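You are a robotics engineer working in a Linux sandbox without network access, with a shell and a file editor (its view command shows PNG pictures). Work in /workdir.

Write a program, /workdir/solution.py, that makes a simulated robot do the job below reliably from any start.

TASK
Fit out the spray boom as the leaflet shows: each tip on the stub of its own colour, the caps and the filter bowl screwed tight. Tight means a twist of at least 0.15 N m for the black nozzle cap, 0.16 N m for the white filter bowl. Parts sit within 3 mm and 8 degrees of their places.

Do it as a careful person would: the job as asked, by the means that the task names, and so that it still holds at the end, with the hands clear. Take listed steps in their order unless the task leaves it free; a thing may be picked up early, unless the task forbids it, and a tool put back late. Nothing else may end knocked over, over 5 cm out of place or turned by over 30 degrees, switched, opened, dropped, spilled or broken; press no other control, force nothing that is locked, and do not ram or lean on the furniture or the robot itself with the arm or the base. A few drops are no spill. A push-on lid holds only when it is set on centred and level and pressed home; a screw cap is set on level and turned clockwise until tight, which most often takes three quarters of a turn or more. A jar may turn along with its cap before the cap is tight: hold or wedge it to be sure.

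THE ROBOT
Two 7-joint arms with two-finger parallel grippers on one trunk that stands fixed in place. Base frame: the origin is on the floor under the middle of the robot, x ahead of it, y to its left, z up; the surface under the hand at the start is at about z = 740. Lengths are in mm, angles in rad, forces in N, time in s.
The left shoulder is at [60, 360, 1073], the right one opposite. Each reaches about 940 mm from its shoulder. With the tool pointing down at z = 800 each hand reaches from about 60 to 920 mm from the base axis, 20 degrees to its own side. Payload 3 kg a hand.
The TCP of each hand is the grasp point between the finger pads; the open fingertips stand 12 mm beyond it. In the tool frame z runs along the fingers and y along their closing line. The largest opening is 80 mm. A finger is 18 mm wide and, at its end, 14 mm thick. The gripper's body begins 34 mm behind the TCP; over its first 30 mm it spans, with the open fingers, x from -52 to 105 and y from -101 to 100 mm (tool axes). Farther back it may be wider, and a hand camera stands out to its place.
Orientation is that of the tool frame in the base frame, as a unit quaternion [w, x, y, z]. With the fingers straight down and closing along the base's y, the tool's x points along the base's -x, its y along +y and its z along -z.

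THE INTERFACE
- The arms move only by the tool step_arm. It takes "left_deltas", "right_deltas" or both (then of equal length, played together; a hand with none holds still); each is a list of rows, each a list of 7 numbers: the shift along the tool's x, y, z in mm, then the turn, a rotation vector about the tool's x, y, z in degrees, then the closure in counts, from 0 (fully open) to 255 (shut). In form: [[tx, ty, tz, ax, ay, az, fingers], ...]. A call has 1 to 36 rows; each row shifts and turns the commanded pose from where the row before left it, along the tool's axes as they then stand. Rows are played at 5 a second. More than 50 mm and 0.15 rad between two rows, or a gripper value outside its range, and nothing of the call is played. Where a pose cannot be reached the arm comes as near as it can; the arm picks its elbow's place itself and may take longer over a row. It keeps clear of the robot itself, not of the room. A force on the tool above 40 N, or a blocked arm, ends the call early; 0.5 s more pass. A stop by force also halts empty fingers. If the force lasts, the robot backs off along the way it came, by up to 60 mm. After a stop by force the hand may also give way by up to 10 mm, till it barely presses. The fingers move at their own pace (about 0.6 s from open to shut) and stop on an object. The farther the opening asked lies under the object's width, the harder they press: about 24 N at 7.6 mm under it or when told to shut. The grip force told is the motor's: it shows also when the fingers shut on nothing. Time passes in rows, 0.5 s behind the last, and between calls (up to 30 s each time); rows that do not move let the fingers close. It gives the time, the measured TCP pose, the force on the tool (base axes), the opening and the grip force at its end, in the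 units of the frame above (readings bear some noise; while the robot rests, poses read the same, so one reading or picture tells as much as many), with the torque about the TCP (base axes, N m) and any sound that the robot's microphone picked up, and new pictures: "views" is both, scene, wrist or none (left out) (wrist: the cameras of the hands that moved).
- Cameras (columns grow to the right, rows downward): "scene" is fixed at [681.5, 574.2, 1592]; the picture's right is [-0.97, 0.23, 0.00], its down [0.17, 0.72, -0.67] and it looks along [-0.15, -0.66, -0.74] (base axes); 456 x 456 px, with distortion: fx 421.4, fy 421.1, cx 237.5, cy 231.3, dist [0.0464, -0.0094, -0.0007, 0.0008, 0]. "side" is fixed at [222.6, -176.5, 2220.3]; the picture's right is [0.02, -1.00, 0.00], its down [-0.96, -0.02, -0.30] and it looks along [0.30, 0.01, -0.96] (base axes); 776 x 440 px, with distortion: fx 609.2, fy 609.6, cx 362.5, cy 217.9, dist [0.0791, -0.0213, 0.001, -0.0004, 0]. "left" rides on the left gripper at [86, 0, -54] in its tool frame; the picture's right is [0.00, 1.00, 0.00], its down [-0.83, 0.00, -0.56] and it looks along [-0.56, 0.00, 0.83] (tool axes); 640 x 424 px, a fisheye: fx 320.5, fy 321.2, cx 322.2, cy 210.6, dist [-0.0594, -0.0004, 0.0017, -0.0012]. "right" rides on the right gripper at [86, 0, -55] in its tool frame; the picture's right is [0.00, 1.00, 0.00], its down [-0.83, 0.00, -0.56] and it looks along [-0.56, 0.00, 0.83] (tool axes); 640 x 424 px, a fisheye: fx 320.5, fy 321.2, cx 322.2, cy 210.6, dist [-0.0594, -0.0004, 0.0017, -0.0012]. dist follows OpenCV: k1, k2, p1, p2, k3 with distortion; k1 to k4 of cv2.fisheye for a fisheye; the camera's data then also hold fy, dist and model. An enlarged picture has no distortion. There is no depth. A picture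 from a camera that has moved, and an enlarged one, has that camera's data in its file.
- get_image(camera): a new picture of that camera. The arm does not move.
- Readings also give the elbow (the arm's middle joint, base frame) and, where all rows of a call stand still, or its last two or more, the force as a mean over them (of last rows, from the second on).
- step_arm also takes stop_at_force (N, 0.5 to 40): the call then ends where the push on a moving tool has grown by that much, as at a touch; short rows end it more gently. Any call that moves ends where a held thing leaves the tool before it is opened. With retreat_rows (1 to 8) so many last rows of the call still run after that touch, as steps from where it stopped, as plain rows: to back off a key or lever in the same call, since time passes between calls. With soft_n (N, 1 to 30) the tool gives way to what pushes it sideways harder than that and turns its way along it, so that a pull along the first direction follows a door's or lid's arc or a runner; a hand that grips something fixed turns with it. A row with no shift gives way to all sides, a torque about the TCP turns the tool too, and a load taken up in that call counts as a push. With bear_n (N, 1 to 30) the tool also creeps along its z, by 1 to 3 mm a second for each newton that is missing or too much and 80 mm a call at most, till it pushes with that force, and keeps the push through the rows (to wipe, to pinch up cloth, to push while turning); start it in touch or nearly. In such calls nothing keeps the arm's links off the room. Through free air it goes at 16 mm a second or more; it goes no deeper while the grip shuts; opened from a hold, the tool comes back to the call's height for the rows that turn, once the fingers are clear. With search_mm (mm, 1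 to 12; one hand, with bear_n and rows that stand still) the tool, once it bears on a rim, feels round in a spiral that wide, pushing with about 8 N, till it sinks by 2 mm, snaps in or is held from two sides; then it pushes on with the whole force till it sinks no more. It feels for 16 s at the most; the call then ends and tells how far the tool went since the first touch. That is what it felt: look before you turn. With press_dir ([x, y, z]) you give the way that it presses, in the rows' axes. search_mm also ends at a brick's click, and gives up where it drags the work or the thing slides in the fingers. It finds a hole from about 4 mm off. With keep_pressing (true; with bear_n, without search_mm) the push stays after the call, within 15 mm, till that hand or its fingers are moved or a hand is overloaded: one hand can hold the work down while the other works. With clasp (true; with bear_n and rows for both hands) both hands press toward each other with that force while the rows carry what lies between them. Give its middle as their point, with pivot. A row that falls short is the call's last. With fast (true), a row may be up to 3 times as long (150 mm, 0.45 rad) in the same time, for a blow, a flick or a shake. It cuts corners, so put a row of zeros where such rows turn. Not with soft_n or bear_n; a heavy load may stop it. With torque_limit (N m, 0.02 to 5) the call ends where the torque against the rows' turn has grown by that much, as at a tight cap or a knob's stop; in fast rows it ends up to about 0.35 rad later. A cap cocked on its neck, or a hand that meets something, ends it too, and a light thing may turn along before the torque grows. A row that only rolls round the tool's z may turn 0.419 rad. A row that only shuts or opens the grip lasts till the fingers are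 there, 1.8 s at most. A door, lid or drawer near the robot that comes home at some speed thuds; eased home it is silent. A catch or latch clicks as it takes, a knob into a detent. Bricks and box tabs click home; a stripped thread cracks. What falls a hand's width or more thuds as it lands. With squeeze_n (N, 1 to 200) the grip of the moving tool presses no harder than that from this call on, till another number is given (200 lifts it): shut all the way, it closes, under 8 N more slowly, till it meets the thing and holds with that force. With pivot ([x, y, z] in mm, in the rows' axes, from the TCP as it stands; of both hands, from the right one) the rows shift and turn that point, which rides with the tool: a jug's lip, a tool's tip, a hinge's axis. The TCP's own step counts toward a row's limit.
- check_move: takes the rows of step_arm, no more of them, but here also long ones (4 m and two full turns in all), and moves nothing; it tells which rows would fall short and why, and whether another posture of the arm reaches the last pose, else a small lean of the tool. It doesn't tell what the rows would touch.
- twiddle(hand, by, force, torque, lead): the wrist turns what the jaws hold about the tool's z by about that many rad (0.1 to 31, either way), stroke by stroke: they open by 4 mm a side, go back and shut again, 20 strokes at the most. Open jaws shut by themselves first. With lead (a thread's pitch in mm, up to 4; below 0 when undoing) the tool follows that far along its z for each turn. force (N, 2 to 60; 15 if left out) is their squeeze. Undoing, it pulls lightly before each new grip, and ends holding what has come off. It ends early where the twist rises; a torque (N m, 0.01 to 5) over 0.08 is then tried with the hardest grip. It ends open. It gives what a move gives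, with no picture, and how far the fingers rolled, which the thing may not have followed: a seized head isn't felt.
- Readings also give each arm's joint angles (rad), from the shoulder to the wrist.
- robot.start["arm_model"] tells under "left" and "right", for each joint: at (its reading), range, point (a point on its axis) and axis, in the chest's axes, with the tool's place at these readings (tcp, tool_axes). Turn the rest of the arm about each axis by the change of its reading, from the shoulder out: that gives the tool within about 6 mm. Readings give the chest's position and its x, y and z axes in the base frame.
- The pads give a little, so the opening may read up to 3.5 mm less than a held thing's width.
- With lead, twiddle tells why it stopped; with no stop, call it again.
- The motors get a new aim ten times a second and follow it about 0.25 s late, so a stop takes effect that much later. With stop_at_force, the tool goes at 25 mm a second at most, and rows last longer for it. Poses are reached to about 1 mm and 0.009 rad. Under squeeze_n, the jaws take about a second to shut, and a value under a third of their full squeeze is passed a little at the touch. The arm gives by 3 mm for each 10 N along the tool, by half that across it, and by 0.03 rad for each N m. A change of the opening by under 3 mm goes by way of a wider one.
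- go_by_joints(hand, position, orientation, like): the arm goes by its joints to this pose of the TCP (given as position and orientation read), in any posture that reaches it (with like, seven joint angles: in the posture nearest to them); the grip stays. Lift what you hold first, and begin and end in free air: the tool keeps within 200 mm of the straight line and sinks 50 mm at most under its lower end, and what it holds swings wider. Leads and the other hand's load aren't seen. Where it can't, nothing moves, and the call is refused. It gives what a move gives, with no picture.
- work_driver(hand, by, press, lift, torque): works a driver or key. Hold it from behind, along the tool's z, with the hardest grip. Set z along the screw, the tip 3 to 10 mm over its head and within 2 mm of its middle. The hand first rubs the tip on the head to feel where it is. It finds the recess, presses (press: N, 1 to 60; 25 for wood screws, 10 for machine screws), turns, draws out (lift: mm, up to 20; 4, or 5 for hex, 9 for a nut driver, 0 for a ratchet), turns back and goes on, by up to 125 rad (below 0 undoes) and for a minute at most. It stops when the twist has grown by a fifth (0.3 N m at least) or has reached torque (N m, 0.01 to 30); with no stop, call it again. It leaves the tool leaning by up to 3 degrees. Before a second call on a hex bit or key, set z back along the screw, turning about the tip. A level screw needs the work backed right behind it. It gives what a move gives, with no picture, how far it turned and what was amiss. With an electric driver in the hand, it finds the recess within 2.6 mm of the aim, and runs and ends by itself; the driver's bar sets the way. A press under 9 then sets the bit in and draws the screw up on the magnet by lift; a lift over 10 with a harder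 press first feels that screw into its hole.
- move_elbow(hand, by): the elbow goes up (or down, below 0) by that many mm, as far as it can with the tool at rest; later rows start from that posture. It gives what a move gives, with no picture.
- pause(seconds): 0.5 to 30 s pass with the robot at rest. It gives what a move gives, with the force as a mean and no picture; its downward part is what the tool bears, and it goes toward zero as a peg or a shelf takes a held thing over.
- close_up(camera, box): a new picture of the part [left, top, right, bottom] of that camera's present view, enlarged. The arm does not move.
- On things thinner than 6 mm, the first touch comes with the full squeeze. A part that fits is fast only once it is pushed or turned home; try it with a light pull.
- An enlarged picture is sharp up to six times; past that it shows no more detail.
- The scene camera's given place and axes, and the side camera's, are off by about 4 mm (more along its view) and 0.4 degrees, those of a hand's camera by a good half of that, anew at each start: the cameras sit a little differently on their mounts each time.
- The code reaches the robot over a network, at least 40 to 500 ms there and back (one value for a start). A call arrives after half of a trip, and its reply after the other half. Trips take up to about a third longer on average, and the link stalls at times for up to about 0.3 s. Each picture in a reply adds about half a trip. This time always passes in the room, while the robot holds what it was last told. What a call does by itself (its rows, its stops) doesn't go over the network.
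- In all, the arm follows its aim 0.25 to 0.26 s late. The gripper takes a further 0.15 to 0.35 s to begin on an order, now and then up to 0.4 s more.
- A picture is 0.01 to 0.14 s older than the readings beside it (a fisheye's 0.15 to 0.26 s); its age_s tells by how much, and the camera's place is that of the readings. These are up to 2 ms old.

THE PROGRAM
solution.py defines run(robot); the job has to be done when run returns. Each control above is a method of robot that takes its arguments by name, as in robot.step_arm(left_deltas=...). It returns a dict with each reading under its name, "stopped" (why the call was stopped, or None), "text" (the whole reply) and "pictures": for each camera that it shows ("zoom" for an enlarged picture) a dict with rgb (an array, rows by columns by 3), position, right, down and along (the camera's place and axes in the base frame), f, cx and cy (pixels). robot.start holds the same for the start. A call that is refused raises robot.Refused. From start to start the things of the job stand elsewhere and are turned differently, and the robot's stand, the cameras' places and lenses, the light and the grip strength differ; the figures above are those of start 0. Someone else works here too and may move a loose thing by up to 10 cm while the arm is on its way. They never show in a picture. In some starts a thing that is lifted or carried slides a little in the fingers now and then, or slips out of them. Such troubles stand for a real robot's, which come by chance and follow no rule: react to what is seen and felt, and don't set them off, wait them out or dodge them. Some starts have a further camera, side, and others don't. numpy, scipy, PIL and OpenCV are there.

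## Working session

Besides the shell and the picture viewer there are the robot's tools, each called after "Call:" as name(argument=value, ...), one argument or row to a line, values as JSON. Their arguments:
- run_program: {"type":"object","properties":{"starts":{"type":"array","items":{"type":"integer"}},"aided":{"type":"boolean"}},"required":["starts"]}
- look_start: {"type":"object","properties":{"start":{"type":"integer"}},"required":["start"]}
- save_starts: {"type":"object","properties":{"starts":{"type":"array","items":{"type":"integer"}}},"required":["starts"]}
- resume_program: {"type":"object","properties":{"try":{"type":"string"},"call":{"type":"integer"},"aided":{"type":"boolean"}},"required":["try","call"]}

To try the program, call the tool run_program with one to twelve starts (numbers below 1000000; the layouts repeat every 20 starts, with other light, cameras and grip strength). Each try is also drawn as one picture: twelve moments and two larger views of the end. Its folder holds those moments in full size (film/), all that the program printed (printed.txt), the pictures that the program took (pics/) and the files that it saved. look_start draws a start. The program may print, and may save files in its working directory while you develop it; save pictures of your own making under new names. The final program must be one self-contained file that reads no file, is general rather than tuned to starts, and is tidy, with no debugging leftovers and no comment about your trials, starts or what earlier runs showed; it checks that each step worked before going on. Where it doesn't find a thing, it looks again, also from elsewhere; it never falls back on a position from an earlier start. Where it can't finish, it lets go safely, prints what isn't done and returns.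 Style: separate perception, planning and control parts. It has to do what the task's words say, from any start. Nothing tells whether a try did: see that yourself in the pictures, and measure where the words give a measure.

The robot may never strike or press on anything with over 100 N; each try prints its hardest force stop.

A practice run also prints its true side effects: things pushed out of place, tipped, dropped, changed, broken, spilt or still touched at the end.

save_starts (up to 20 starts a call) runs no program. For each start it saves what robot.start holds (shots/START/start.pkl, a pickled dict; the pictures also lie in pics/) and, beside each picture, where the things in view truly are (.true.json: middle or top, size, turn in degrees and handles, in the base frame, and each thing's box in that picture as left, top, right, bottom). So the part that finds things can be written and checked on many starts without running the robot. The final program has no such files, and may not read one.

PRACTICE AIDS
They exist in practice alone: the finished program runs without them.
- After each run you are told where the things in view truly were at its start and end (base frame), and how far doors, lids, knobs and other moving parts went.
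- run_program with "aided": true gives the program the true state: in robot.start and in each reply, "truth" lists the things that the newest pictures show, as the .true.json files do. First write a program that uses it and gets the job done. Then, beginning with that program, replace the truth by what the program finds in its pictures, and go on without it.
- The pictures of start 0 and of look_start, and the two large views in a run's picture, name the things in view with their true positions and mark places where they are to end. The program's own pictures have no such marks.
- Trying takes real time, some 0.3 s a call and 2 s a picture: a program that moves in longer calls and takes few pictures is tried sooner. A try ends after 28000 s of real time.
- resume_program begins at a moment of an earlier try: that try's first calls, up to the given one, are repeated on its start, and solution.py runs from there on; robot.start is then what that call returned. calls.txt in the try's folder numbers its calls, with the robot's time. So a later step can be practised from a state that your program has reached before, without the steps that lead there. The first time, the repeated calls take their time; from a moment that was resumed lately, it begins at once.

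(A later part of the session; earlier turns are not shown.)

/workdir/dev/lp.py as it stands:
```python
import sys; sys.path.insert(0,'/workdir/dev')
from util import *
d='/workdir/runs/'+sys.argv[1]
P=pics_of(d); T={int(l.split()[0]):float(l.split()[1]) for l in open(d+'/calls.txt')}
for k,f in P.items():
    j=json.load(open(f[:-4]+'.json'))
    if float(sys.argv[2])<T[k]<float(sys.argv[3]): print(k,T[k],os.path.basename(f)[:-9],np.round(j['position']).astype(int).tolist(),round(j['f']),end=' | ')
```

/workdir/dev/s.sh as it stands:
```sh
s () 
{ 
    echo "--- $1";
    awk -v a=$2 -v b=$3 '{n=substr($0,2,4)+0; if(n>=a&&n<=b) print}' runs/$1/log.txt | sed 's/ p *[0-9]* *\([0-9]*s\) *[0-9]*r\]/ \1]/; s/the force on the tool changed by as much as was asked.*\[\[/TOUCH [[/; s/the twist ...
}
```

```bash
cd /workdir; . dev/s.sh; s 030_start68 690 790 | cut -c1-220; ls runs/030_start68 | head; cat dev/hook.py; python3 dev/lp.py 030_start68 0 1 | head -3
```

```text
--- 030_start68
[ 690 1134s]   picked op 18.3 grip [ 0.4  0.  14.7] pitch -0.0 elbow [ 260.7 -209.7 1280.9]
[ 692 1137s]   held score 0.65 shift [ 0.07 -0.27  0.  ] turn 0.0 ERR [ 0.28 -0.87  0.25] tilt 0
[ 695 1142s]   let go at [ 600.44 -182.2   816.  ] lean 0.1 F [-0.6  0.2  2.2] op 18.3
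[ 700 1147s]   fitted yellow tip yellow rise -0.5 score 1.00 ERR [-0.14  0.22 -0.79] tilt 0
[ 700 1147s] ## Fitted: yellow tip on the yellow socket
[ 704 1153s] sight True right green tip [ 584.01 -455.72  748.65] lean 0 dir 0 score 0.84 ERR [0.01 0.28 0.65] tilt 0 known 8
[ 704 1153s] ## drag green tip [ 584.01 -455.72  748.65] lean 0 dir 0
[ 704 1153s] ## Trouble: there is no way to take the green tip
[ 704 1153s]   unwinding [ 573.4 -458.5  820.3] yaw 15 tilt 0 [-0.2   0.38  0.    2.31 -0.    0.45 -0.45]
[ 707 1166s] ## unwound right [ 480.5 -150.   999.9] yaw -0 tilt 0 [-0.   -0.15  0.46  2.43  0.1   0.85  0.39]
[ 711 1173s] sight True right green tip [ 583.69 -455.67  748.65] lean 0 dir 0 score 0.83 ERR [-0.31  0.33  0.65] tilt 0 known 8
[ 711 1173s] ## drag green tip [ 583.69 -455.67  748.65] lean 0 dir 0
[ 711 1173s] ## Trouble: there is no way to take the green tip
[ 711 1173s]   unwinding [ 574.7 -459.5  821. ] yaw 20 tilt 0 [-0.3   0.38  0.1   2.31 -0.09  0.46 -0.48]
[ 714 1186s] ## unwound right [ 479.9 -150.2 1000. ] yaw -0 tilt -0 [-0.01 -0.15  0.47  2.43  0.09  0.85  0.4 ]
[ 718 1193s] sight True right green tip [ 583.71 -455.57  748.65] lean 0 dir 0 score 0.83 ERR [-0.29  0.43  0.65] tilt 0 known 8
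[ 718 1193s] ## drag green tip [ 583.71 -455.57  748.65] lean 0 dir 0
[ 718 1193s] ## Trouble: there is no way to take the green tip
[ 718 1193s]   unwinding [ 574.5 -458.8  820.3] yaw 20 tilt 0 [-0.3   0.38  0.1   2.31 -0.09  0.45 -0.47]
[ 721 1208s] ## unwound right [ 480.2 -150.3  999.9] yaw -0 tilt -0 [-0.01 -0.15  0.47  2.43  0.09  0.85  0.4 ]
[ 725 1214s] sight True right green tip [ 583.65 -455.68  748.65] lean 0 dir 0 score 0.83 ERR [-0.35  0.32  0.65] tilt 0 known 8
[ 725 1214s] ## drag green tip [ 583.65 -455.68  748.65] lean 0 dir 0
[ 725 1214s] ## Trouble: there is no way to take the green tip
[ 725 1214s]   unwinding [ 574.9 -458.9  820.5] yaw 20 tilt 0 [-0.3   0.38  0.11  2.3  -0.09  0.46 -0.47]
[ 728 1228s] ## unwound right [ 479.7 -150.5  999.8] yaw 0 tilt 0 [-0.01 -0.15  0.47  2.43  0.09  0.86  0.39]
[ 732 1235s] sight True right green tip [ 583.63 -455.77  748.65] lean 0 dir 0 score 0.83 ERR [-0.37  0.23  0.65] tilt 0 known 8
[ 732 1235s] ## drag green tip [ 583.63 -455.77  748.65] lean 0 dir 0
[ 732 1235s] ## Trouble: there is no way to take the green tip
[ 732 1235s]   unwinding [ 574.5 -458.9  820.5] yaw 20 tilt 0 [-0.31  0.38  0.11  2.31 -0.09  0.45 -0.47]
[ 735 1249s] ## unwound right [ 480.1 -150.2 1000.1] yaw -0 tilt 0 [-0.02 -0.15  0.47  2.43  0.1   0.86  0.39]
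[ 740 1256s] sight True right green tip [ 583.82 -455.85  748.65] lean 0 dir 0 score 0.83 ERR [-0.18  0.15  0.65] tilt 0 known 8
[ 740 1256s] ## drag green tip [ 583.82 -455.85  748.65] lean 0 dir 0
[ 740 1256s] ## Trouble: there is no way to take the green tip
[ 740 1256s]   unwinding [ 575.  -458.8  820.7] yaw 20 tilt 0 [-0.31  0.38  0.11  2.3  -0.1   0.46 -0.46]
[ 743 1269s] ## unwound right [ 479.8 -149.8  999.9] yaw -0 tilt 0 [-0.02 -0.16  0.48  2.43  0.1   0.85  0.39]
[ 747 1276s] sight True right green tip [ 583.89 -455.58  748.65] lean 0 dir 0 score 0.84 ERR [-0.11  0.42  0.65] tilt 0 known 8
[ 747 1276s] ## drag green tip [ 583.89 -455.58  748.65] lean 0 dir 0
[ 747 1276s] ## Trouble: there is no way to take the green tip
[ 747 1276s]   unwinding [ 574.8 -459.3  820.9] yaw 20 tilt 0 [-0.31  0.38  0.11  2.3  -0.1   0.46 -0.46]
[ 750 1291s] ## unwound right [ 480.2 -149.9 1000.1] yaw -0 tilt 0 [-0.02 -0.15  0.48  2.42  0.1   0.86  0.4 ]
[ 754 1297s] sight True right green tip [ 583.59 -455.74  748.65] lean 0 dir 0 score 0.86 ERR [-0.41  0.26  0.65] tilt 0 known 8
[ 754 1297s] ## drag green tip [ 583.59 -455.74  748.65] lean 0 dir 0
[ 756 1305s] ## Drawing the green tip into the open
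[ 768 1332s]   looked around [ 543.59 -455.74  748.65] known 8
[ 772 1337s] sight True right green tip [ 545.91 -455.63  748.65] lean 0 dir 0 score 0.85 ERR [-0.09  0.37  0.65] tilt 0 known 8
[ 773 1337s]   plan right direct pick [ 545.9 -455.6  754.4] yaw -15 tilt 0 op 33 place [599.8 -94.8 829.7] yaw 15 tilt 0
[ 781 1352s]   picked op 18.2 grip [-0.1  0.  14.6] pitch -0.1 elbow [ 253.9 -434.8 1322.3]
[ 783 1356s]   held score 0.64 shift [ 0.22 -0.54  0.11] turn 0.0 ERR [ 0.3  -0.22 -0.14] tilt 0
[ 787 1362s]   let go at [600.6  -94.85 815.71] lean 0.2 F [-0.6  0.8  2.2] op 18.2
bench.pkl
calls.txt
film
film.png
log.txt
moves.txt
pics
printed.txt
solution.py


# ---------------- practice log (not part of the final program)
import time as _time, traceback as _tb, pickle as _pk, builtins as _bi
np.set_printoptions(precision=2,suppress=True,linewidth=200)
_S={'t0':_time.time(),'clock':0,'n':0,'pics':0,'truth':[]}
_log=open('log.txt','w'); _mv=open('moves.txt','w')
def _p(*a):
    _bi.print(f"[{_S['n']:4d} p{_S['pics']:3d} {_S['clock']:6.0f}s {_time.time()-_S['t0']:5.0f}r]",*a,file=_log,flush=True)
def print(*a):
    _p('##',*a)
    if str(a[0]).startswith(('Stopped','The boom','The hands')): _bi.print(_S['n'],*a)
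class _Rob:
    def __init__(s,r): s.r=r; s.start=r.start; s.Refused=r.Refused
    def __getattr__(s,name):
        def call(**k):
            _S['n']+=1
            r=getattr(s.r,name)(**k); _S['clock']=r.get('clock',_S['clock']); _S['pics']+=len(r.get('pictures') or {})
            t=r.get('truth')
            if t: _S['truth']=t['things'] if isinstance(t,dict) else t
            if r.get('stopped'): _p('   stop',name,r['stopped'][:110],[r.get(h+'_force') for h in('left','right')])
            if name=='check_move' and 'fall short' in r['text']: _p('   short',r['text'][:300].replace('\n',' '))
            if name in('step_arm','twiddle','go_by_joints','move_elbow'):
                h=k.get('hand') or ('left' if 'left_deltas' in k else 'right')
                extra=[l for l in r['text'].split('\n') if not l.startswith(('clock','left_','right_','chest','left joints','right joints','stops so far'))]
                _bi.print(_S['n'],name,h,len(k.get(h+'_deltas',[])),r[h+'_position'],r[h+'_joint angles'],r[h+'_elbow'],r[h+'_opening'],r[h+'_ft_torque'],' | '.join(extra)[:400],file=_mv,flush=True)
            return r
        return call
def _true(kind,p):
    c=[t for t in _S['truth'] if t['name'].split()[-1]==kind.name.split()[-1] and np.linalg.norm(np.array(t['centre'])-p)<25]
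    if not c: return ''
    t=min(c,key=lambda t:np.linalg.norm(np.array(t['centre'])-p)); return f"ERR {p-t['centre']} tilt {t.get('tilt')}"
def _wrap(owner,name,after=None,before=None):
    f=owner[name] if isinstance(owner,dict) else getattr(owner,name)
    def g(*a,**k):
        if before: before(*a,**k)
        r=f(*a,**k)
        if after: after(r,*a,**k)
        return r
    if isinstance(owner,dict): owner[name]=g
    else: setattr(owner,name,g)
_A=lambda a:f"{a.position.round(1)} yaw {a.yaw:.0f} tilt {a.tilt:.0f}"
_G=globals()
_wrap(_G,'calibrate',lambda r,s,so:_p('calib rms 0',{h:(m[:3].round(2).tolist(),(m[3:]*1000).round(1).tolist()) for h,m in r.items()},[x.mouth.round(2).tolist() for x in so]))
def _sv(r,j,*a):
    b=j.bench; _p('survey wall',b.wall,'leaf',b.leaflet,'boards',np.round(b.boards).tolist()); _pk.dump(({k:v for k,v in b.__dict__.items() if k not in('parts','sockets','failed','doubted')},{k:s.mouth for k,s in b.sockets.items()},[(p.kind.name,p.pose.foot,p.pose.axis,p.score) for p in b.parts],{h:(a.mount,a.tint) for h,a in j.arms.items()}),open('bench.pkl','wb'))
    for p in b.parts: _p('    ',p.kind.name,p.middle.round(1),round(p.pose.lean),'%.2f'%p.score)
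_wrap(Job,'survey',_sv)
_wrap(Job,'sight',lambda r,j,h,p:_p('sight',r,j.active,p.kind.name,p.middle,'lean %.0f dir %.0f score %.2f'%(p.pose.lean,bearing(p.pose.axis),p.score),_true(p.kind,p.middle),'known',len(j.bench.parts)))
_wrap(Job,'pick',lambda r,j,a,p,pl:_p('  picked op',a.read('opening'),'grip',a.grip.pose.foot,'pitch %.1f'%a.grip.pitch,'elbow',a.read('elbow')),lambda j,a,p,pl:_p('  plan',pl.hand,'direct' if pl.direct else 'RELAY','pick',_A(pl.pick),'op',pl.opening,'place',_A(pl.place)))
_wrap(_G,'locate_held',lambda r,v,sh,e,c,h:_p('  held score %.2f'%r[1],'shift',r[0].at(sh.height/2)-e.at(sh.height/2),'turn %.1f'%np.degrees(np.cross(e.axis,r[0].axis)@c),[_true(k,r[0].at(sh.height/2)) for k in KINDS.values() if k.shape is sh][0]))
_wrap(Job,'let_go',None,lambda j,a:_p('  let go at',a.held_pose().foot,'lean %.1f'%a.held_pose().lean,'F',a.read('force'),'op',a.read('opening')))
_wrap(_G,'locate_fitted',lambda r,v,k,s:_p('  fitted',k.name,s.name,'rise %.1f score %.2f'%((99,0) if r is None else (r,1)),_true(k,s.mouth+((k.seat if r is None else r)+k.shape.height/2)*UP)))
_wrap(Arm,'twist',lambda r,a,by,t:_p('  twist',a.hand,by,r,_A(a.aim)))
_wrap(Arm,'unwind',lambda r,a:_p('## unwound',a.hand,_A(a.aim),a.read('joint angles')),lambda a:_p('  unwinding',_A(a.aim),a.read('joint angles')))
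_wrap(Job,'look_around',lambda r,j,p:_p('  looked around',p,'known',len(j.bench.parts)))
_run=run
def run(robot):
    try: _run(_Rob(robot))
    except Exception: _p(_tb.format_exc()); _bi.print(_tb.format_exc()[-900:])
    _p('end'); _bi.print('end',_S['n'],'calls',_S['pics'],'pics','%.0f s'%_S['clock'],'%.0f real'%(_time.time()-_S['t0']),'%.0f cpu'%_time.process_time(),__import__('resource').getrusage(0).ru_maxrss//1024,'MB')
```

```bash
cd /workdir; grep -n -e "green tip" -e "survey wall" -e calib runs/030_start68/log.txt | cut -c1-260 | head -20; python3 dev/lp.py 030_start68 1148 1156; cat runs/030_start68/printed.txt | tail -5; ls runs/030_start68/film
```

```text
1:[  64 p 24     83s    98r] calib rms 0 {'left': ([1.04, -0.17, 1.45], [1.4, 0.1, 0.8]), 'right': ([1.77, 0.66, 0.99], [0.4, -0.6, 2.5])} [[599.8, -94.78, 816.07], [599.86, -181.78, 816.04], [600.06, -259.92, 801.97], [600.08, -338.16, 816.06], [600.19, -424.
2:[ 119 p 42    154s   209r] survey wall -630.0 leaf (array([ 866.  , -208.61,  744.  ]), array([1., 0., 0.]), np.float64(213.99985374562476)) boards [[719.0, 55.0, 9.0, 58.0, 98.0, 0.0, 760.0, 740.0], [606.0, -648.0, 81.0, 101.0, 30.0, 0.0, 752.0, 740.0]]
3:[ 119 p 42    154s   209r]      green tip [ 583.2 -456.2  748.6] 0 0.80
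106:[ 438 p103    624s   688r] survey wall -630.0 leaf (array([ 874.11, -206.59,  744.  ]), array([ 1.  , -0.06,  0.  ]), np.float64(216.0152317521529)) boards [[720.0, 54.0, 9.0, 59.0, 99.0, 0.0, 760.0, 740.0], [606.0, -648.0, 81.0, 101.0, 30.0, 0.0, 752.0, 7
107:[ 438 p103    624s   688r]      green tip [ 583.1 -455.8  748.6] 0 0.80
205:[ 704 p155   1153s  1229r] sight True right green tip [ 584.01 -455.72  748.65] lean 0 dir 0 score 0.84 ERR [0.01 0.28 0.65] tilt 0 known 8
206:[ 704 p155   1153s  1229r] ## drag green tip [ 584.01 -455.72  748.65] lean 0 dir 0
207:[ 704 p155   1153s  1233r] ## Trouble: there is no way to take the green tip
210:[ 711 p157   1173s  1252r] sight True right green tip [ 583.69 -455.67  748.65] lean 0 dir 0 score 0.83 ERR [-0.31  0.33  0.65] tilt 0 known 8
211:[ 711 p157   1173s  1252r] ## drag green tip [ 583.69 -455.67  748.65] lean 0 dir 0
212:[ 711 p157   1173s  1257r] ## Trouble: there is no way to take the green tip
215:[ 718 p159   1193s  1273r] sight True right green tip [ 583.71 -455.57  748.65] lean 0 dir 0 score 0.83 ERR [-0.29  0.43  0.65] tilt 0 known 8
216:[ 718 p159   1193s  1273r] ## drag green tip [ 583.71 -455.57  748.65] lean 0 dir 0
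217:[ 718 p159   1193s  1278r] ## Trouble: there is no way to take the green tip
220:[ 725 p161   1214s  1297r] sight True right green tip [ 583.65 -455.68  748.65] lean 0 dir 0 score 0.83 ERR [-0.35  0.32  0.65] tilt 0 known 8
221:[ 725 p161   1214s  1297r] ## drag green tip [ 583.65 -455.68  748.65] lean 0 dir 0
222:[ 725 p161   1214s  1307r] ## Trouble: there is no way to take the green tip
225:[ 732 p163   1235s  1323r] sight True right green tip [ 583.63 -455.77  748.65] lean 0 dir 0 score 0.83 ERR [-0.37  0.23  0.65] tilt 0 known 8
226:[ 732 p163   1235s  1323r] ## drag green tip [ 583.63 -455.77  748.65] lean 0 dir 0
227:[ 732 p163   1235s  1333r] ## Trouble: there is no way to take the green tip
703 1153.5 759 [490, -482, 875] 1822 | 704 1154.2 760 [490, -482, 875] 493 | 1028 The boom is fitted out
end 1028 calls 206 pics 2192 s 2054 real 293 cpu 306 MB
00_0s.png
01_57s.png
02_118s.png
03_199s.png
04_312s.png
05_479s.png
06_746s.png
07_920s.png
08_1140s.png
09_1460s.png
10_1851s.png
11_2192s.png
```

```bash
cd /workdir; ls runs/030_start68/pics | grep -E "^(70[0-9])" | head; ls runs/030_start68/pics | head -5; ls runs/030_start68/pics | wc -l; cat dev/lp.py; cat dev/mont.py
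```

```text
708_zoom.json
708_zoom.png
000_left.json
000_left.png
000_right.json
000_right.png
000_scene.json
420
import sys; sys.path.insert(0,'/workdir/dev')
from util import *
d='/workdir/runs/'+sys.argv[1]
P=pics_of(d); T={int(l.split()[0]):float(l.split()[1]) for l in open(d+'/calls.txt')}
for k,f in P.items():
    j=json.load(open(f[:-4]+'.json'))
    if float(sys.argv[2])<T[k]<float(sys.argv[3]): print(k,T[k],os.path.basename(f)[:-9],np.round(j['position']).astype(int).tolist(),round(j['f']),end=' | ')
import sys,cv2,numpy as np
# mont.py out cols w files...
out,cols,w=sys.argv[1],int(sys.argv[2]),int(sys.argv[3]); ims=[]
for f in sys.argv[4:]:
    im=cv2.imread(f); h=int(im.shape[0]*w/im.shape[1]); im=cv2.resize(im,(w,h),interpolation=cv2.INTER_AREA if w<im.shape[1] else cv2.INTER_CUBIC)
    cv2.putText(im,f.split('/')[-1][:-4],(3,14),0,.5,(0,255,255),1); ims.append(im)
H=max(i.shape[0] for i in ims)
ims=[np.pad(i,((0,H-i.shape[0]),(0,0),(0,0))) for i in ims]
while len(ims)%cols: ims.append(np.zeros_like(ims[0]))
cv2.imwrite(out,np.vstack([np.hstack(ims[i:i+cols]) for i in range(0,len(ims),cols)]))
```

```bash
cd /workdir; python3 dev/mont.py dev/m.png 2 600 runs/030_start68/pics/759_zoom.png runs/030_start68/pics/760_zoom.png runs/030_start68/film/00_0s.png runs/030_start68/pics/000_right.png
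```

```text
(no output)
```

View /workdir/dev/m.png

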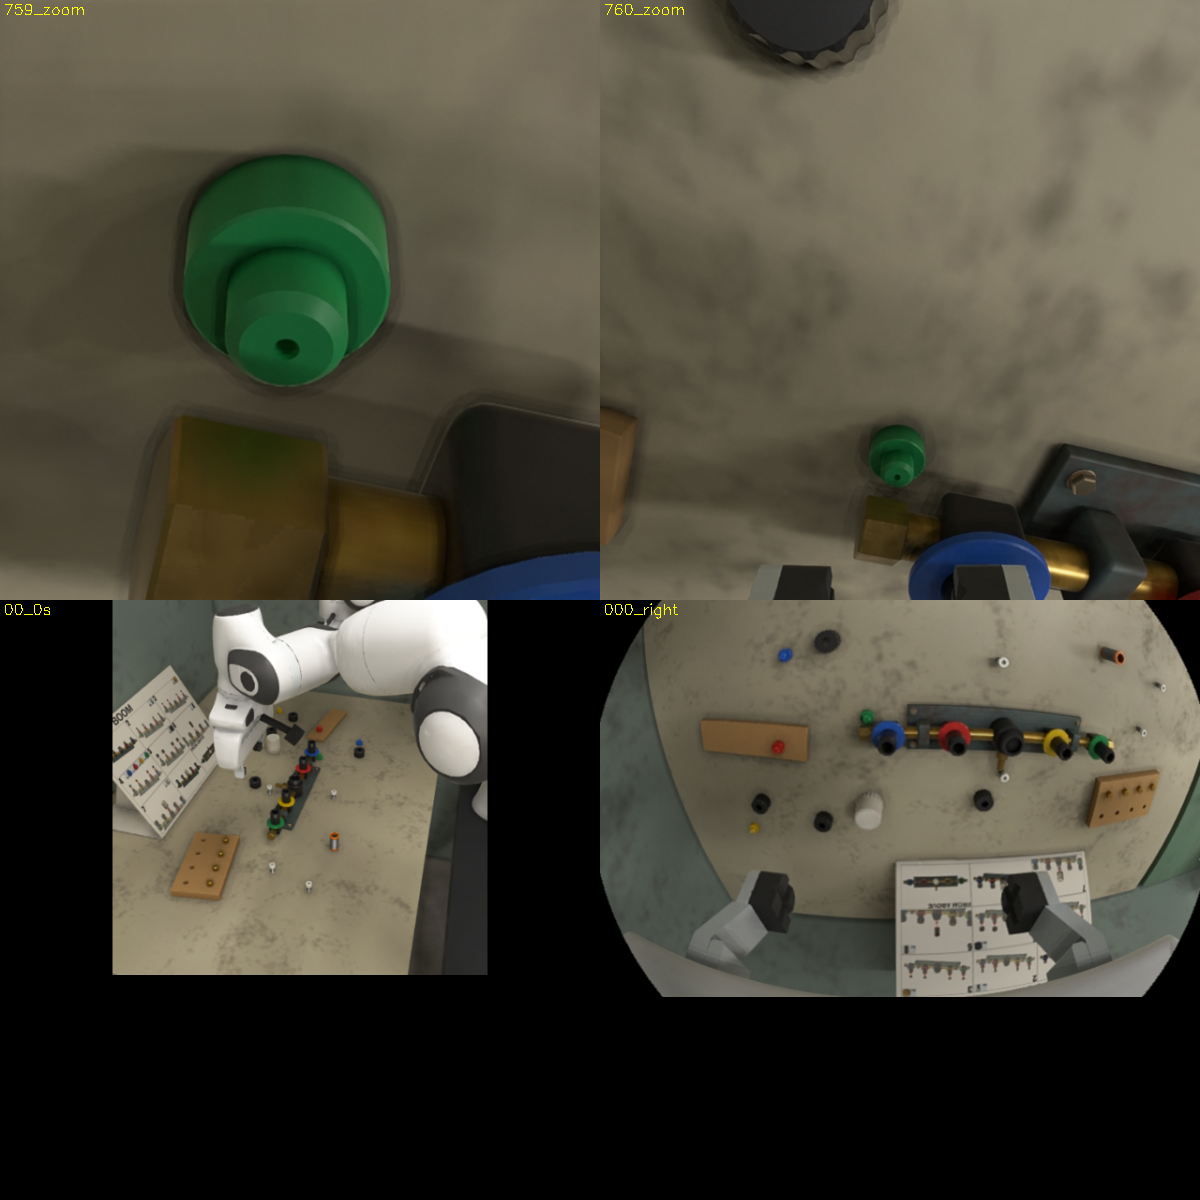

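```bash
cd /workdir; cat dev/t_map.py; cat dev/build.sh; cat dev/t_plan.py | head -50; cat dev/util.py | head -40
```

```text
import sys; sys.path.insert(0,'dev')
from util import *
S=load()
b=S.Bench({c:np.array([600.,y,816]) for c,y in zip(S.COLOURS,(105,18.5,-138.5,-225))})
b.__dict__.update(pickle.load(open('/tmp/b41.pkl','rb'))); b.boards=[[*x[:7],740] for x in b.boards]; b.parts=[]
for s in b.sockets.values():
    if s.name!='filter': s.fitted={S.KINDS['strainer'],S.KINDS['core']}
hands={'left':(0,0),'right':(0,1)}
def status(p):
    b.parts=[p]; B=np.array(b.floors()+b.boom()); blk=S.block_of(p)
    hit=B[(B[:,6]>p.floor+1)&(B[:,7]<blk[6]-1)]
    if S.beside(np.vstack([S.corners_of(blk,-0.5),p.middle]),hit).min()<0: return ' '
    if next(S.plan_transfers(b,p,b.sockets['blue'],hands),None): return '.'
    if next(S.plan_pulls(b,p,hands),None): return 'p'
    if next(S.plan_drags(b,p,hands),None): return 'd'
    return 'X'
if __name__=='__main__':
  if len(sys.argv)==1:
    for x in (586.6,589,593):
        p=S.Part(S.KINDS['core'],S.resting(S.CORE,[x,140,0],740)); b.parts=[p]
        t=time.time(); print(next(S.plan_pulls(b,p,hands),None),time.time()-t)
        t=time.time(); print(next(S.plan_drags(b,p,hands),None),time.time()-t)
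  else:
    k=S.KINDS[sys.argv[1]]; lean,di=float(sys.argv[2]),float(sys.argv[3])
    for x in (570,578,584,592,600,608,616,622,630):
        row=''
        for y in np.arange(-60,165,9):
            m=np.array([x,y,0.]); row+=status(S.Part(k,S.resting(k.shape,m,b.floor_at(m),lean,di)))
        print(x,row,flush=True)
#!/bin/bash
# build.sh [dev [extra.py]]
cd /workdir; cat src/[a-z]_*.py > solution.py
if [ "$1" = dev ]; then cat dev/hook.py >> solution.py; [ -n "$2" ] && cat $2 >> solution.py; fi
python3 -c "import ast;ast.parse(open('solution.py').read())" && wc -l solution.py
from util import *
S=load()
fs=sorted(glob.glob('../runs/01[01]_start*/D.pkl'),key=lambda f:int(re.findall(r'start(\d+)',f)[0]))
if len(sys.argv)>1: fs=[f for f in fs if re.findall(r'start(\d+)',f)[0] in sys.argv[1:]]
A=lambda a:f"{a.position.round().astype(int)} y{a.yaw:.0f} t{a.tilt:.0f}"
def bench(f):
    n=int(re.findall(r'start(\d+)',f)[0]); c=f'cache{n}.pkl'
    if not os.path.exists(c):
        V=[]
        for h,z in pickle.load(open(f,'rb')): z=dict(z); z['rgb']=z['rgb'][:590]; V.append((h,S.View(z)))
        tint={h:S.table_tint([v for hh,v in V if hh==h][2]) for h in('left','right')}
        P=[(v,S.colour_masks(v,tint[h])) for h,v in V]
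        st=S.find_stubs(P); b=S.Bench(st); b.wall=S.find_wall(P,b); S.map_bench(P,b)
        parts=S.merge_parts([p for v,m in P for p in S.find_parts(v,m,b)])
        pickle.dump((st,{k:v for k,v in b.__dict__.items() if k!='sockets'},[(p.kind.name,p.pose.foot,p.pose.axis,p.score) for p in parts]),open(c,'wb'))
    st,d,parts=pickle.load(open(c,'rb')); b=S.Bench(st); b.__dict__.update(d)
    b.parts=[S.Part(S.KINDS[k],S.Pose(f,a),s) for name in S.KINDS for k,f,a,s in [p for p in parts if p[0]==name][:4 if name in('cap','core','strainer') else 1]]
    return n,b
if __name__=='__main__':
  for f in fs:
    n,b=bench(f); t0=time.time(); out=[]; hand='left'; yaw=0
    for step in S.STEPS:
        tasks=[(S.KINDS[k],b.sockets[s]) for k,s in step]; rounds=0
        while tasks:
            rounds+=1
            if rounds>12: print('   LOOP'); break
            hands={h:(yaw if h==hand else 0,0. if h==hand else 1.) for h in S.SHOULDERS}
            part,so=S.plan_pairing(b,tasks,hands); pl=next(S.plan_transfers(b,part,so,hands),None)
            if pl is None: print('   NO PLAN',part.kind.name,part.middle,part.pose.lean); tasks.remove((part.kind,so)); continue
            hand=pl.hand; yaw=pl.place.yaw
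            c,look=S.best(S.plan_looks(b,hand,part.middle,150+part.kind.shape.height/2,3,pl.pick.yaw,thing=part,radius=part.kind.shape.radius))
            b.parts.remove(part); pts=np.vstack([S.hand_points(round(pl.grip.width)),pl.grip.hull()])
            try: r=len(S.plan_route(b,hand,pl.pick.raised(24),pl.place.raised(25),pts))
            except S.Trouble: r='NOROUTE'
            gap=S.room(b,b.obstacles(),hand,pl.pick,S.hand_points(pl.opening))
            odd=not pl.direct or gap<6 or c>4 or r!=3 or abs(pl.pick.tilt)>24
            out.append(f"{hand[0]}{pl.pick.tilt}{'' if pl.direct else 'R'}")
            if odd and (len(sys.argv)>1 or part.kind.name!='core'): print('  ',part.kind.name,round(part.pose.lean),so.name,hand,'direct' if pl.direct else 'RELAY',A(pl.pick),'op',pl.opening,'w %.0f'%pl.grip.width,'gap %.1f'%gap,'->',A(pl.place),'look %.1f'%c,'route',r)
            if pl.direct:
                tasks.remove((part.kind,so)); so.fitted.add(part.kind)
                if part.kind.tight: S.plan_regrasp(part.kind,so,part.kind.seat,hands)
            else:
                ax=pl.place.axes@pl.grip.pose.axis; foot=pl.place.place(pl.grip.pose.foot); lean=S.Pose(foot,ax).lean; sh=part.kind.shape
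                if part.pose.lean>10: print('      lean after',round(lean),'fall %.1f'%(foot[2]-sh.depth(ax)-740))
                b.parts.append(S.Part(part.kind,S.resting(sh,foot,740,0 if lean<sh.rights_from else sh.lying[0],S.bearing(ax))))
    print(n,' '.join(out),'%.0fs'%(time.time()-t0))
import sys,pickle,time,glob,re,json,os
import numpy as np,cv2
np.set_printoptions(precision=2,suppress=True,linewidth=170)
def load(*names):
    import types
    m=types.ModuleType('sol'); sys.modules['sol']=m
    fs=sorted(glob.glob('/workdir/src/[a-z]_*.py'))
    exec(compile(''.join(open(f).read() for f in fs),'sol','exec'),m.__dict__); return m
def tile(ims,cols,w):
    ims=[cv2.resize(i,(w,int(w*i.shape[0]/i.shape[1])),interpolation=cv2.INTER_AREA) for i in ims]
    H=max(i.shape[0] for i in ims); ims=[np.pad(i,((0,H-i.shape[0]),(0,0),(0,0))) for i in ims]
    while len(ims)%cols: ims.append(ims[0]*0)
    return np.vstack([np.hstack(ims[i:i+cols]) for i in range(0,len(ims),cols)])
def draw(v,X,txt='',col=(255,255,0),im=None):
    if im is None: im=v.rgb[...,::-1].copy()
    for u in v.project(X):
        if 0<=u[0]<639 and 0<=u[1]<639: cv2.circle(im,(int(u[0]*16),int(u[1]*16)),18,col,-1,cv2.LINE_AA,4)
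    cv2.putText(im,txt,(5,30),0,1,(0,255,255),2)
    return im
def truth(n):
    T={}
    for f in glob.glob(f'/workdir/shots/{n%20}/pics/*.true.json'):
        for t in json.load(open(f))['things']: T[(t['name'],*t['centre'])]=t
    return list(T.values())
def pics_of(d):
    calls=[int(l.split()[0]) for l in open(d+'/calls.txt') if l.split()[-1] in('close_up','get_image')]
    fs=sorted((f for f in glob.glob(d+'/pics/*.png') if not os.path.basename(f).startswith('000')),key=lambda f:int(os.path.basename(f).split('_')[0]))
    return dict(zip(calls,fs))
def pic(f):
    j=json.load(open(f[:-4]+'.json')); j={k:np.array(v) if isinstance(v,list) else v for k,v in j.items()}
    j['rgb']=np.ascontiguousarray(cv2.imread(f)[...,::-1]); return j
def fitted_views(S,d,kinds):
    P=pics_of(d); B=pickle.load(open(d+'/bench.pkl','rb')); hand='left'
    for l in open(d+'/log.txt'):
        if not l.startswith('['): continue
        b=l[l.index(']')+1:].strip(); n=int(l[1:5])
        if b.startswith('plan'): hand=b.split()[1]
        m=re.match(r'fitted (.*) (\w+) rise (\S+) score (\S+)(.*)',b)
        if m and m.group(1).split()[-1] in kinds:
            so=S.Socket(m.group(2),S.NECK if m.group(2)=='filter' else S.STUB,B[1][m.group(2)])
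```

```bash
cd /workdir; . dev/s.sh; s 030_start68 536 640 | cut -c1-200 | grep -v "looked around"; grep -E "^(55[7-9]|56[0-3]) " runs/030_start68/moves.txt | cut -c1-420; python3 dev/lp.py 030_start68 845 1050
```

```text
--- 030_start68
[ 542 807s] sight True right yellow tip [ 644.96 -277.25  748.59] lean 121 dir -77 score 0.63 ERR [-0.04 -0.25  0.59] tilt 121 known 8
[ 542 807s] ## drag yellow tip [ 644.96 -277.25  748.59] lean 121 dir -77
[ 543 807s] ## Drawing the yellow tip into the open
[ 556 838s] sight True right yellow tip [ 645.16 -276.41  748.59] lean 121 dir -77 score 0.48 ERR [ 0.16 -0.41  0.59] tilt 122 known 8
[ 556 838s] ## drag yellow tip [ 645.16 -276.41  748.59] lean 121 dir -77
[ 557 838s] ## Drawing the yellow tip into the open
[ 561 855s]    stop step_arm stopped in row 12 (right hand): the force on the tool passed its limit at 40 N (the readings are from after th [[-0.3, -0.1, -1.1], [-0.2, 0.6, -0.2]]
[ 569 869s] sight True right yellow tip [ 656.13 -277.89  748.59] lean 121 dir -128 score 0.61 ERR [0.13 0.11 0.59] tilt 121 known 9
[ 569 869s] ## drag yellow tip [ 656.13 -277.89  748.59] lean 121 dir -128
[ 570 869s] ## Drawing the yellow tip into the open
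[ 583 908s] sight True right yellow tip [ 659.97 -271.07  749.5 ] lean 90 dir -131 score 0.69 ERR [-0.03 -0.07 -0.5 ] tilt 90 known 9
[ 583 908s] ## drag yellow tip [ 659.97 -271.07  749.5 ] lean 90 dir -131
[ 584 908s] ## Drawing the yellow tip into the open
[ 587 920s]    stop step_arm stopped in row 7 (right hand): TOUCH [[0.3, 1.1, -0.2], [0.6, -0.3, -0.7]]
[ 597 939s] sight True right yellow tip [ 645.64 -272.66  748.59] lean 121 dir -129 score 0.48 ERR [ 0.64 -0.66  0.59] tilt 122 known 9
[ 597 939s] ## drag yellow tip [ 645.64 -272.66  748.59] lean 121 dir -129
[ 598 939s] ## Drawing the yellow tip into the open
[ 611 975s] sight True right yellow tip [ 651.59 -279.62  748.59] lean 121 dir -145 score 0.64 ERR [-0.41  0.38  0.59] tilt 122 known 9
[ 611 975s] ## drag yellow tip [ 651.59 -279.62  748.59] lean 121 dir -145
[ 612 975s] ## Drawing the yellow tip into the open
[ 615 986s]    stop step_arm stopped in row 8 (right hand): TOUCH [[0.3, -0.1, 0.1], [0.1, -0.3, 1.4]]
[ 625 1008s] sight True right yellow tip [ 658.04 -291.18  748.59] lean 121 dir -157 score 0.62 ERR [ 0.04 -0.18  0.59] tilt 122 known 9
[ 625 1008s] ## drag yellow tip [ 658.04 -291.18  748.59] lean 121 dir -157
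[ 626 1008s] ## Drawing the yellow tip into the open
[ 629 1023s]    stop step_arm stopped in row 8 (right hand): TOUCH [[0.0, -0.8, -0.5], [0.3, 0.3, 0.3]]
[ 639 1045s] sight True right yellow tip [ 664.62 -305.52  748.59] lean 121 dir -160 score 0.55 ERR [-0.38 -0.52  0.59] tilt 122 known 9
[ 640 1045s]   plan right RELAY pick [ 663.5 -305.9  757.2] yaw 20 tilt 30 op 27 place [443.1  89.9 757.9] yaw 0 tilt 51
558 step_arm right 15 [653.2, -286.4, 814.5] [-0.272, 0.588, 0.393, 2.019, -0.382, 0.602, -0.843] [298.9, -392.7, 1296.5] 0.2 [0.01, -0.01, -0.01] 
559 step_arm right 8 [653.4, -286.1, 780.8] [-0.244, 0.661, 0.354, 2.0, -0.417, 0.55, -0.819] [312.2, -394.0, 1275.6] 0.2 [-0.01, 0.01, -0.01] 
560 step_arm right 8 [653.8, -286.3, 772.3] [-0.237, 0.681, 0.346, 1.991, -0.424, 0.538, -0.815] [317.7, -393.9, 1269.1] 0.2 [0.02, 0.06, 0.05] 
561 step_arm right 19 [667.6, -299.6, 767.2] [-0.255, 0.721, 0.346, 1.932, -0.415, 0.567, -0.855] [325.7, -403.2, 1259.4] 0.2 [-0.01, -0.01, -0.01] stopped in row 12 (right hand): the force on the tool passed its limit at 40 N (the readings are from after the stop); the commanded pose is now the measured one
562 step_arm right 6 [667.5, -299.9, 791.6] [-0.265, 0.661, 0.36, 1.958, -0.403, 0.586, -0.859] [313.2, -400.9, 1276.1] 0.2 [0.02, -0.01, -0.01] 
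565 861.4 615 [535, -301, 1054] 493 | 568 869.4 618 [559, -278, 875] 1844 | 569 870.3 619 [559, -278, 875] 493 | 579 898.6 630 [541, -308, 1053] 493 | 582 907.8 633 [570, -304, 876] 1822 | 583 908.5 634 [570, -304, 876] 493 | 593 930.4 645 [544, -301, 1052] 493 | 596 939.0 648 [538, -313, 901] 1841 | 597 940.0 649 [538, -313, 901] 493 | 607 965.3 659 [542, -289, 1053] 493 | 610 974.8 663 [555, -282, 875] 1839 | 611 975.9 664 [555, -282, 875] 493 | 621 996.6 674 [543, -303, 1053] 493 | 624 1008.0 677 [563, -290, 875] 1825 | 625 1008.9 678 [563, -290, 875] 493 | 635 1034.5 689 [548, -315, 1051] 493 | 638 1044.8 692 [569, -305, 875] 1825 | 639 1045.5 693 [569, -305, 875] 493 | 
```

```bash
cd /workdir; P=runs/030_start68/pics; python3 dev/mont.py dev/m.png 3 420 $P/619_zoom.png $P/634_zoom.png $P/649_zoom.png $P/664_zoom.png $P/678_zoom.png $P/693_zoom.png
```

```text
(no output)
```

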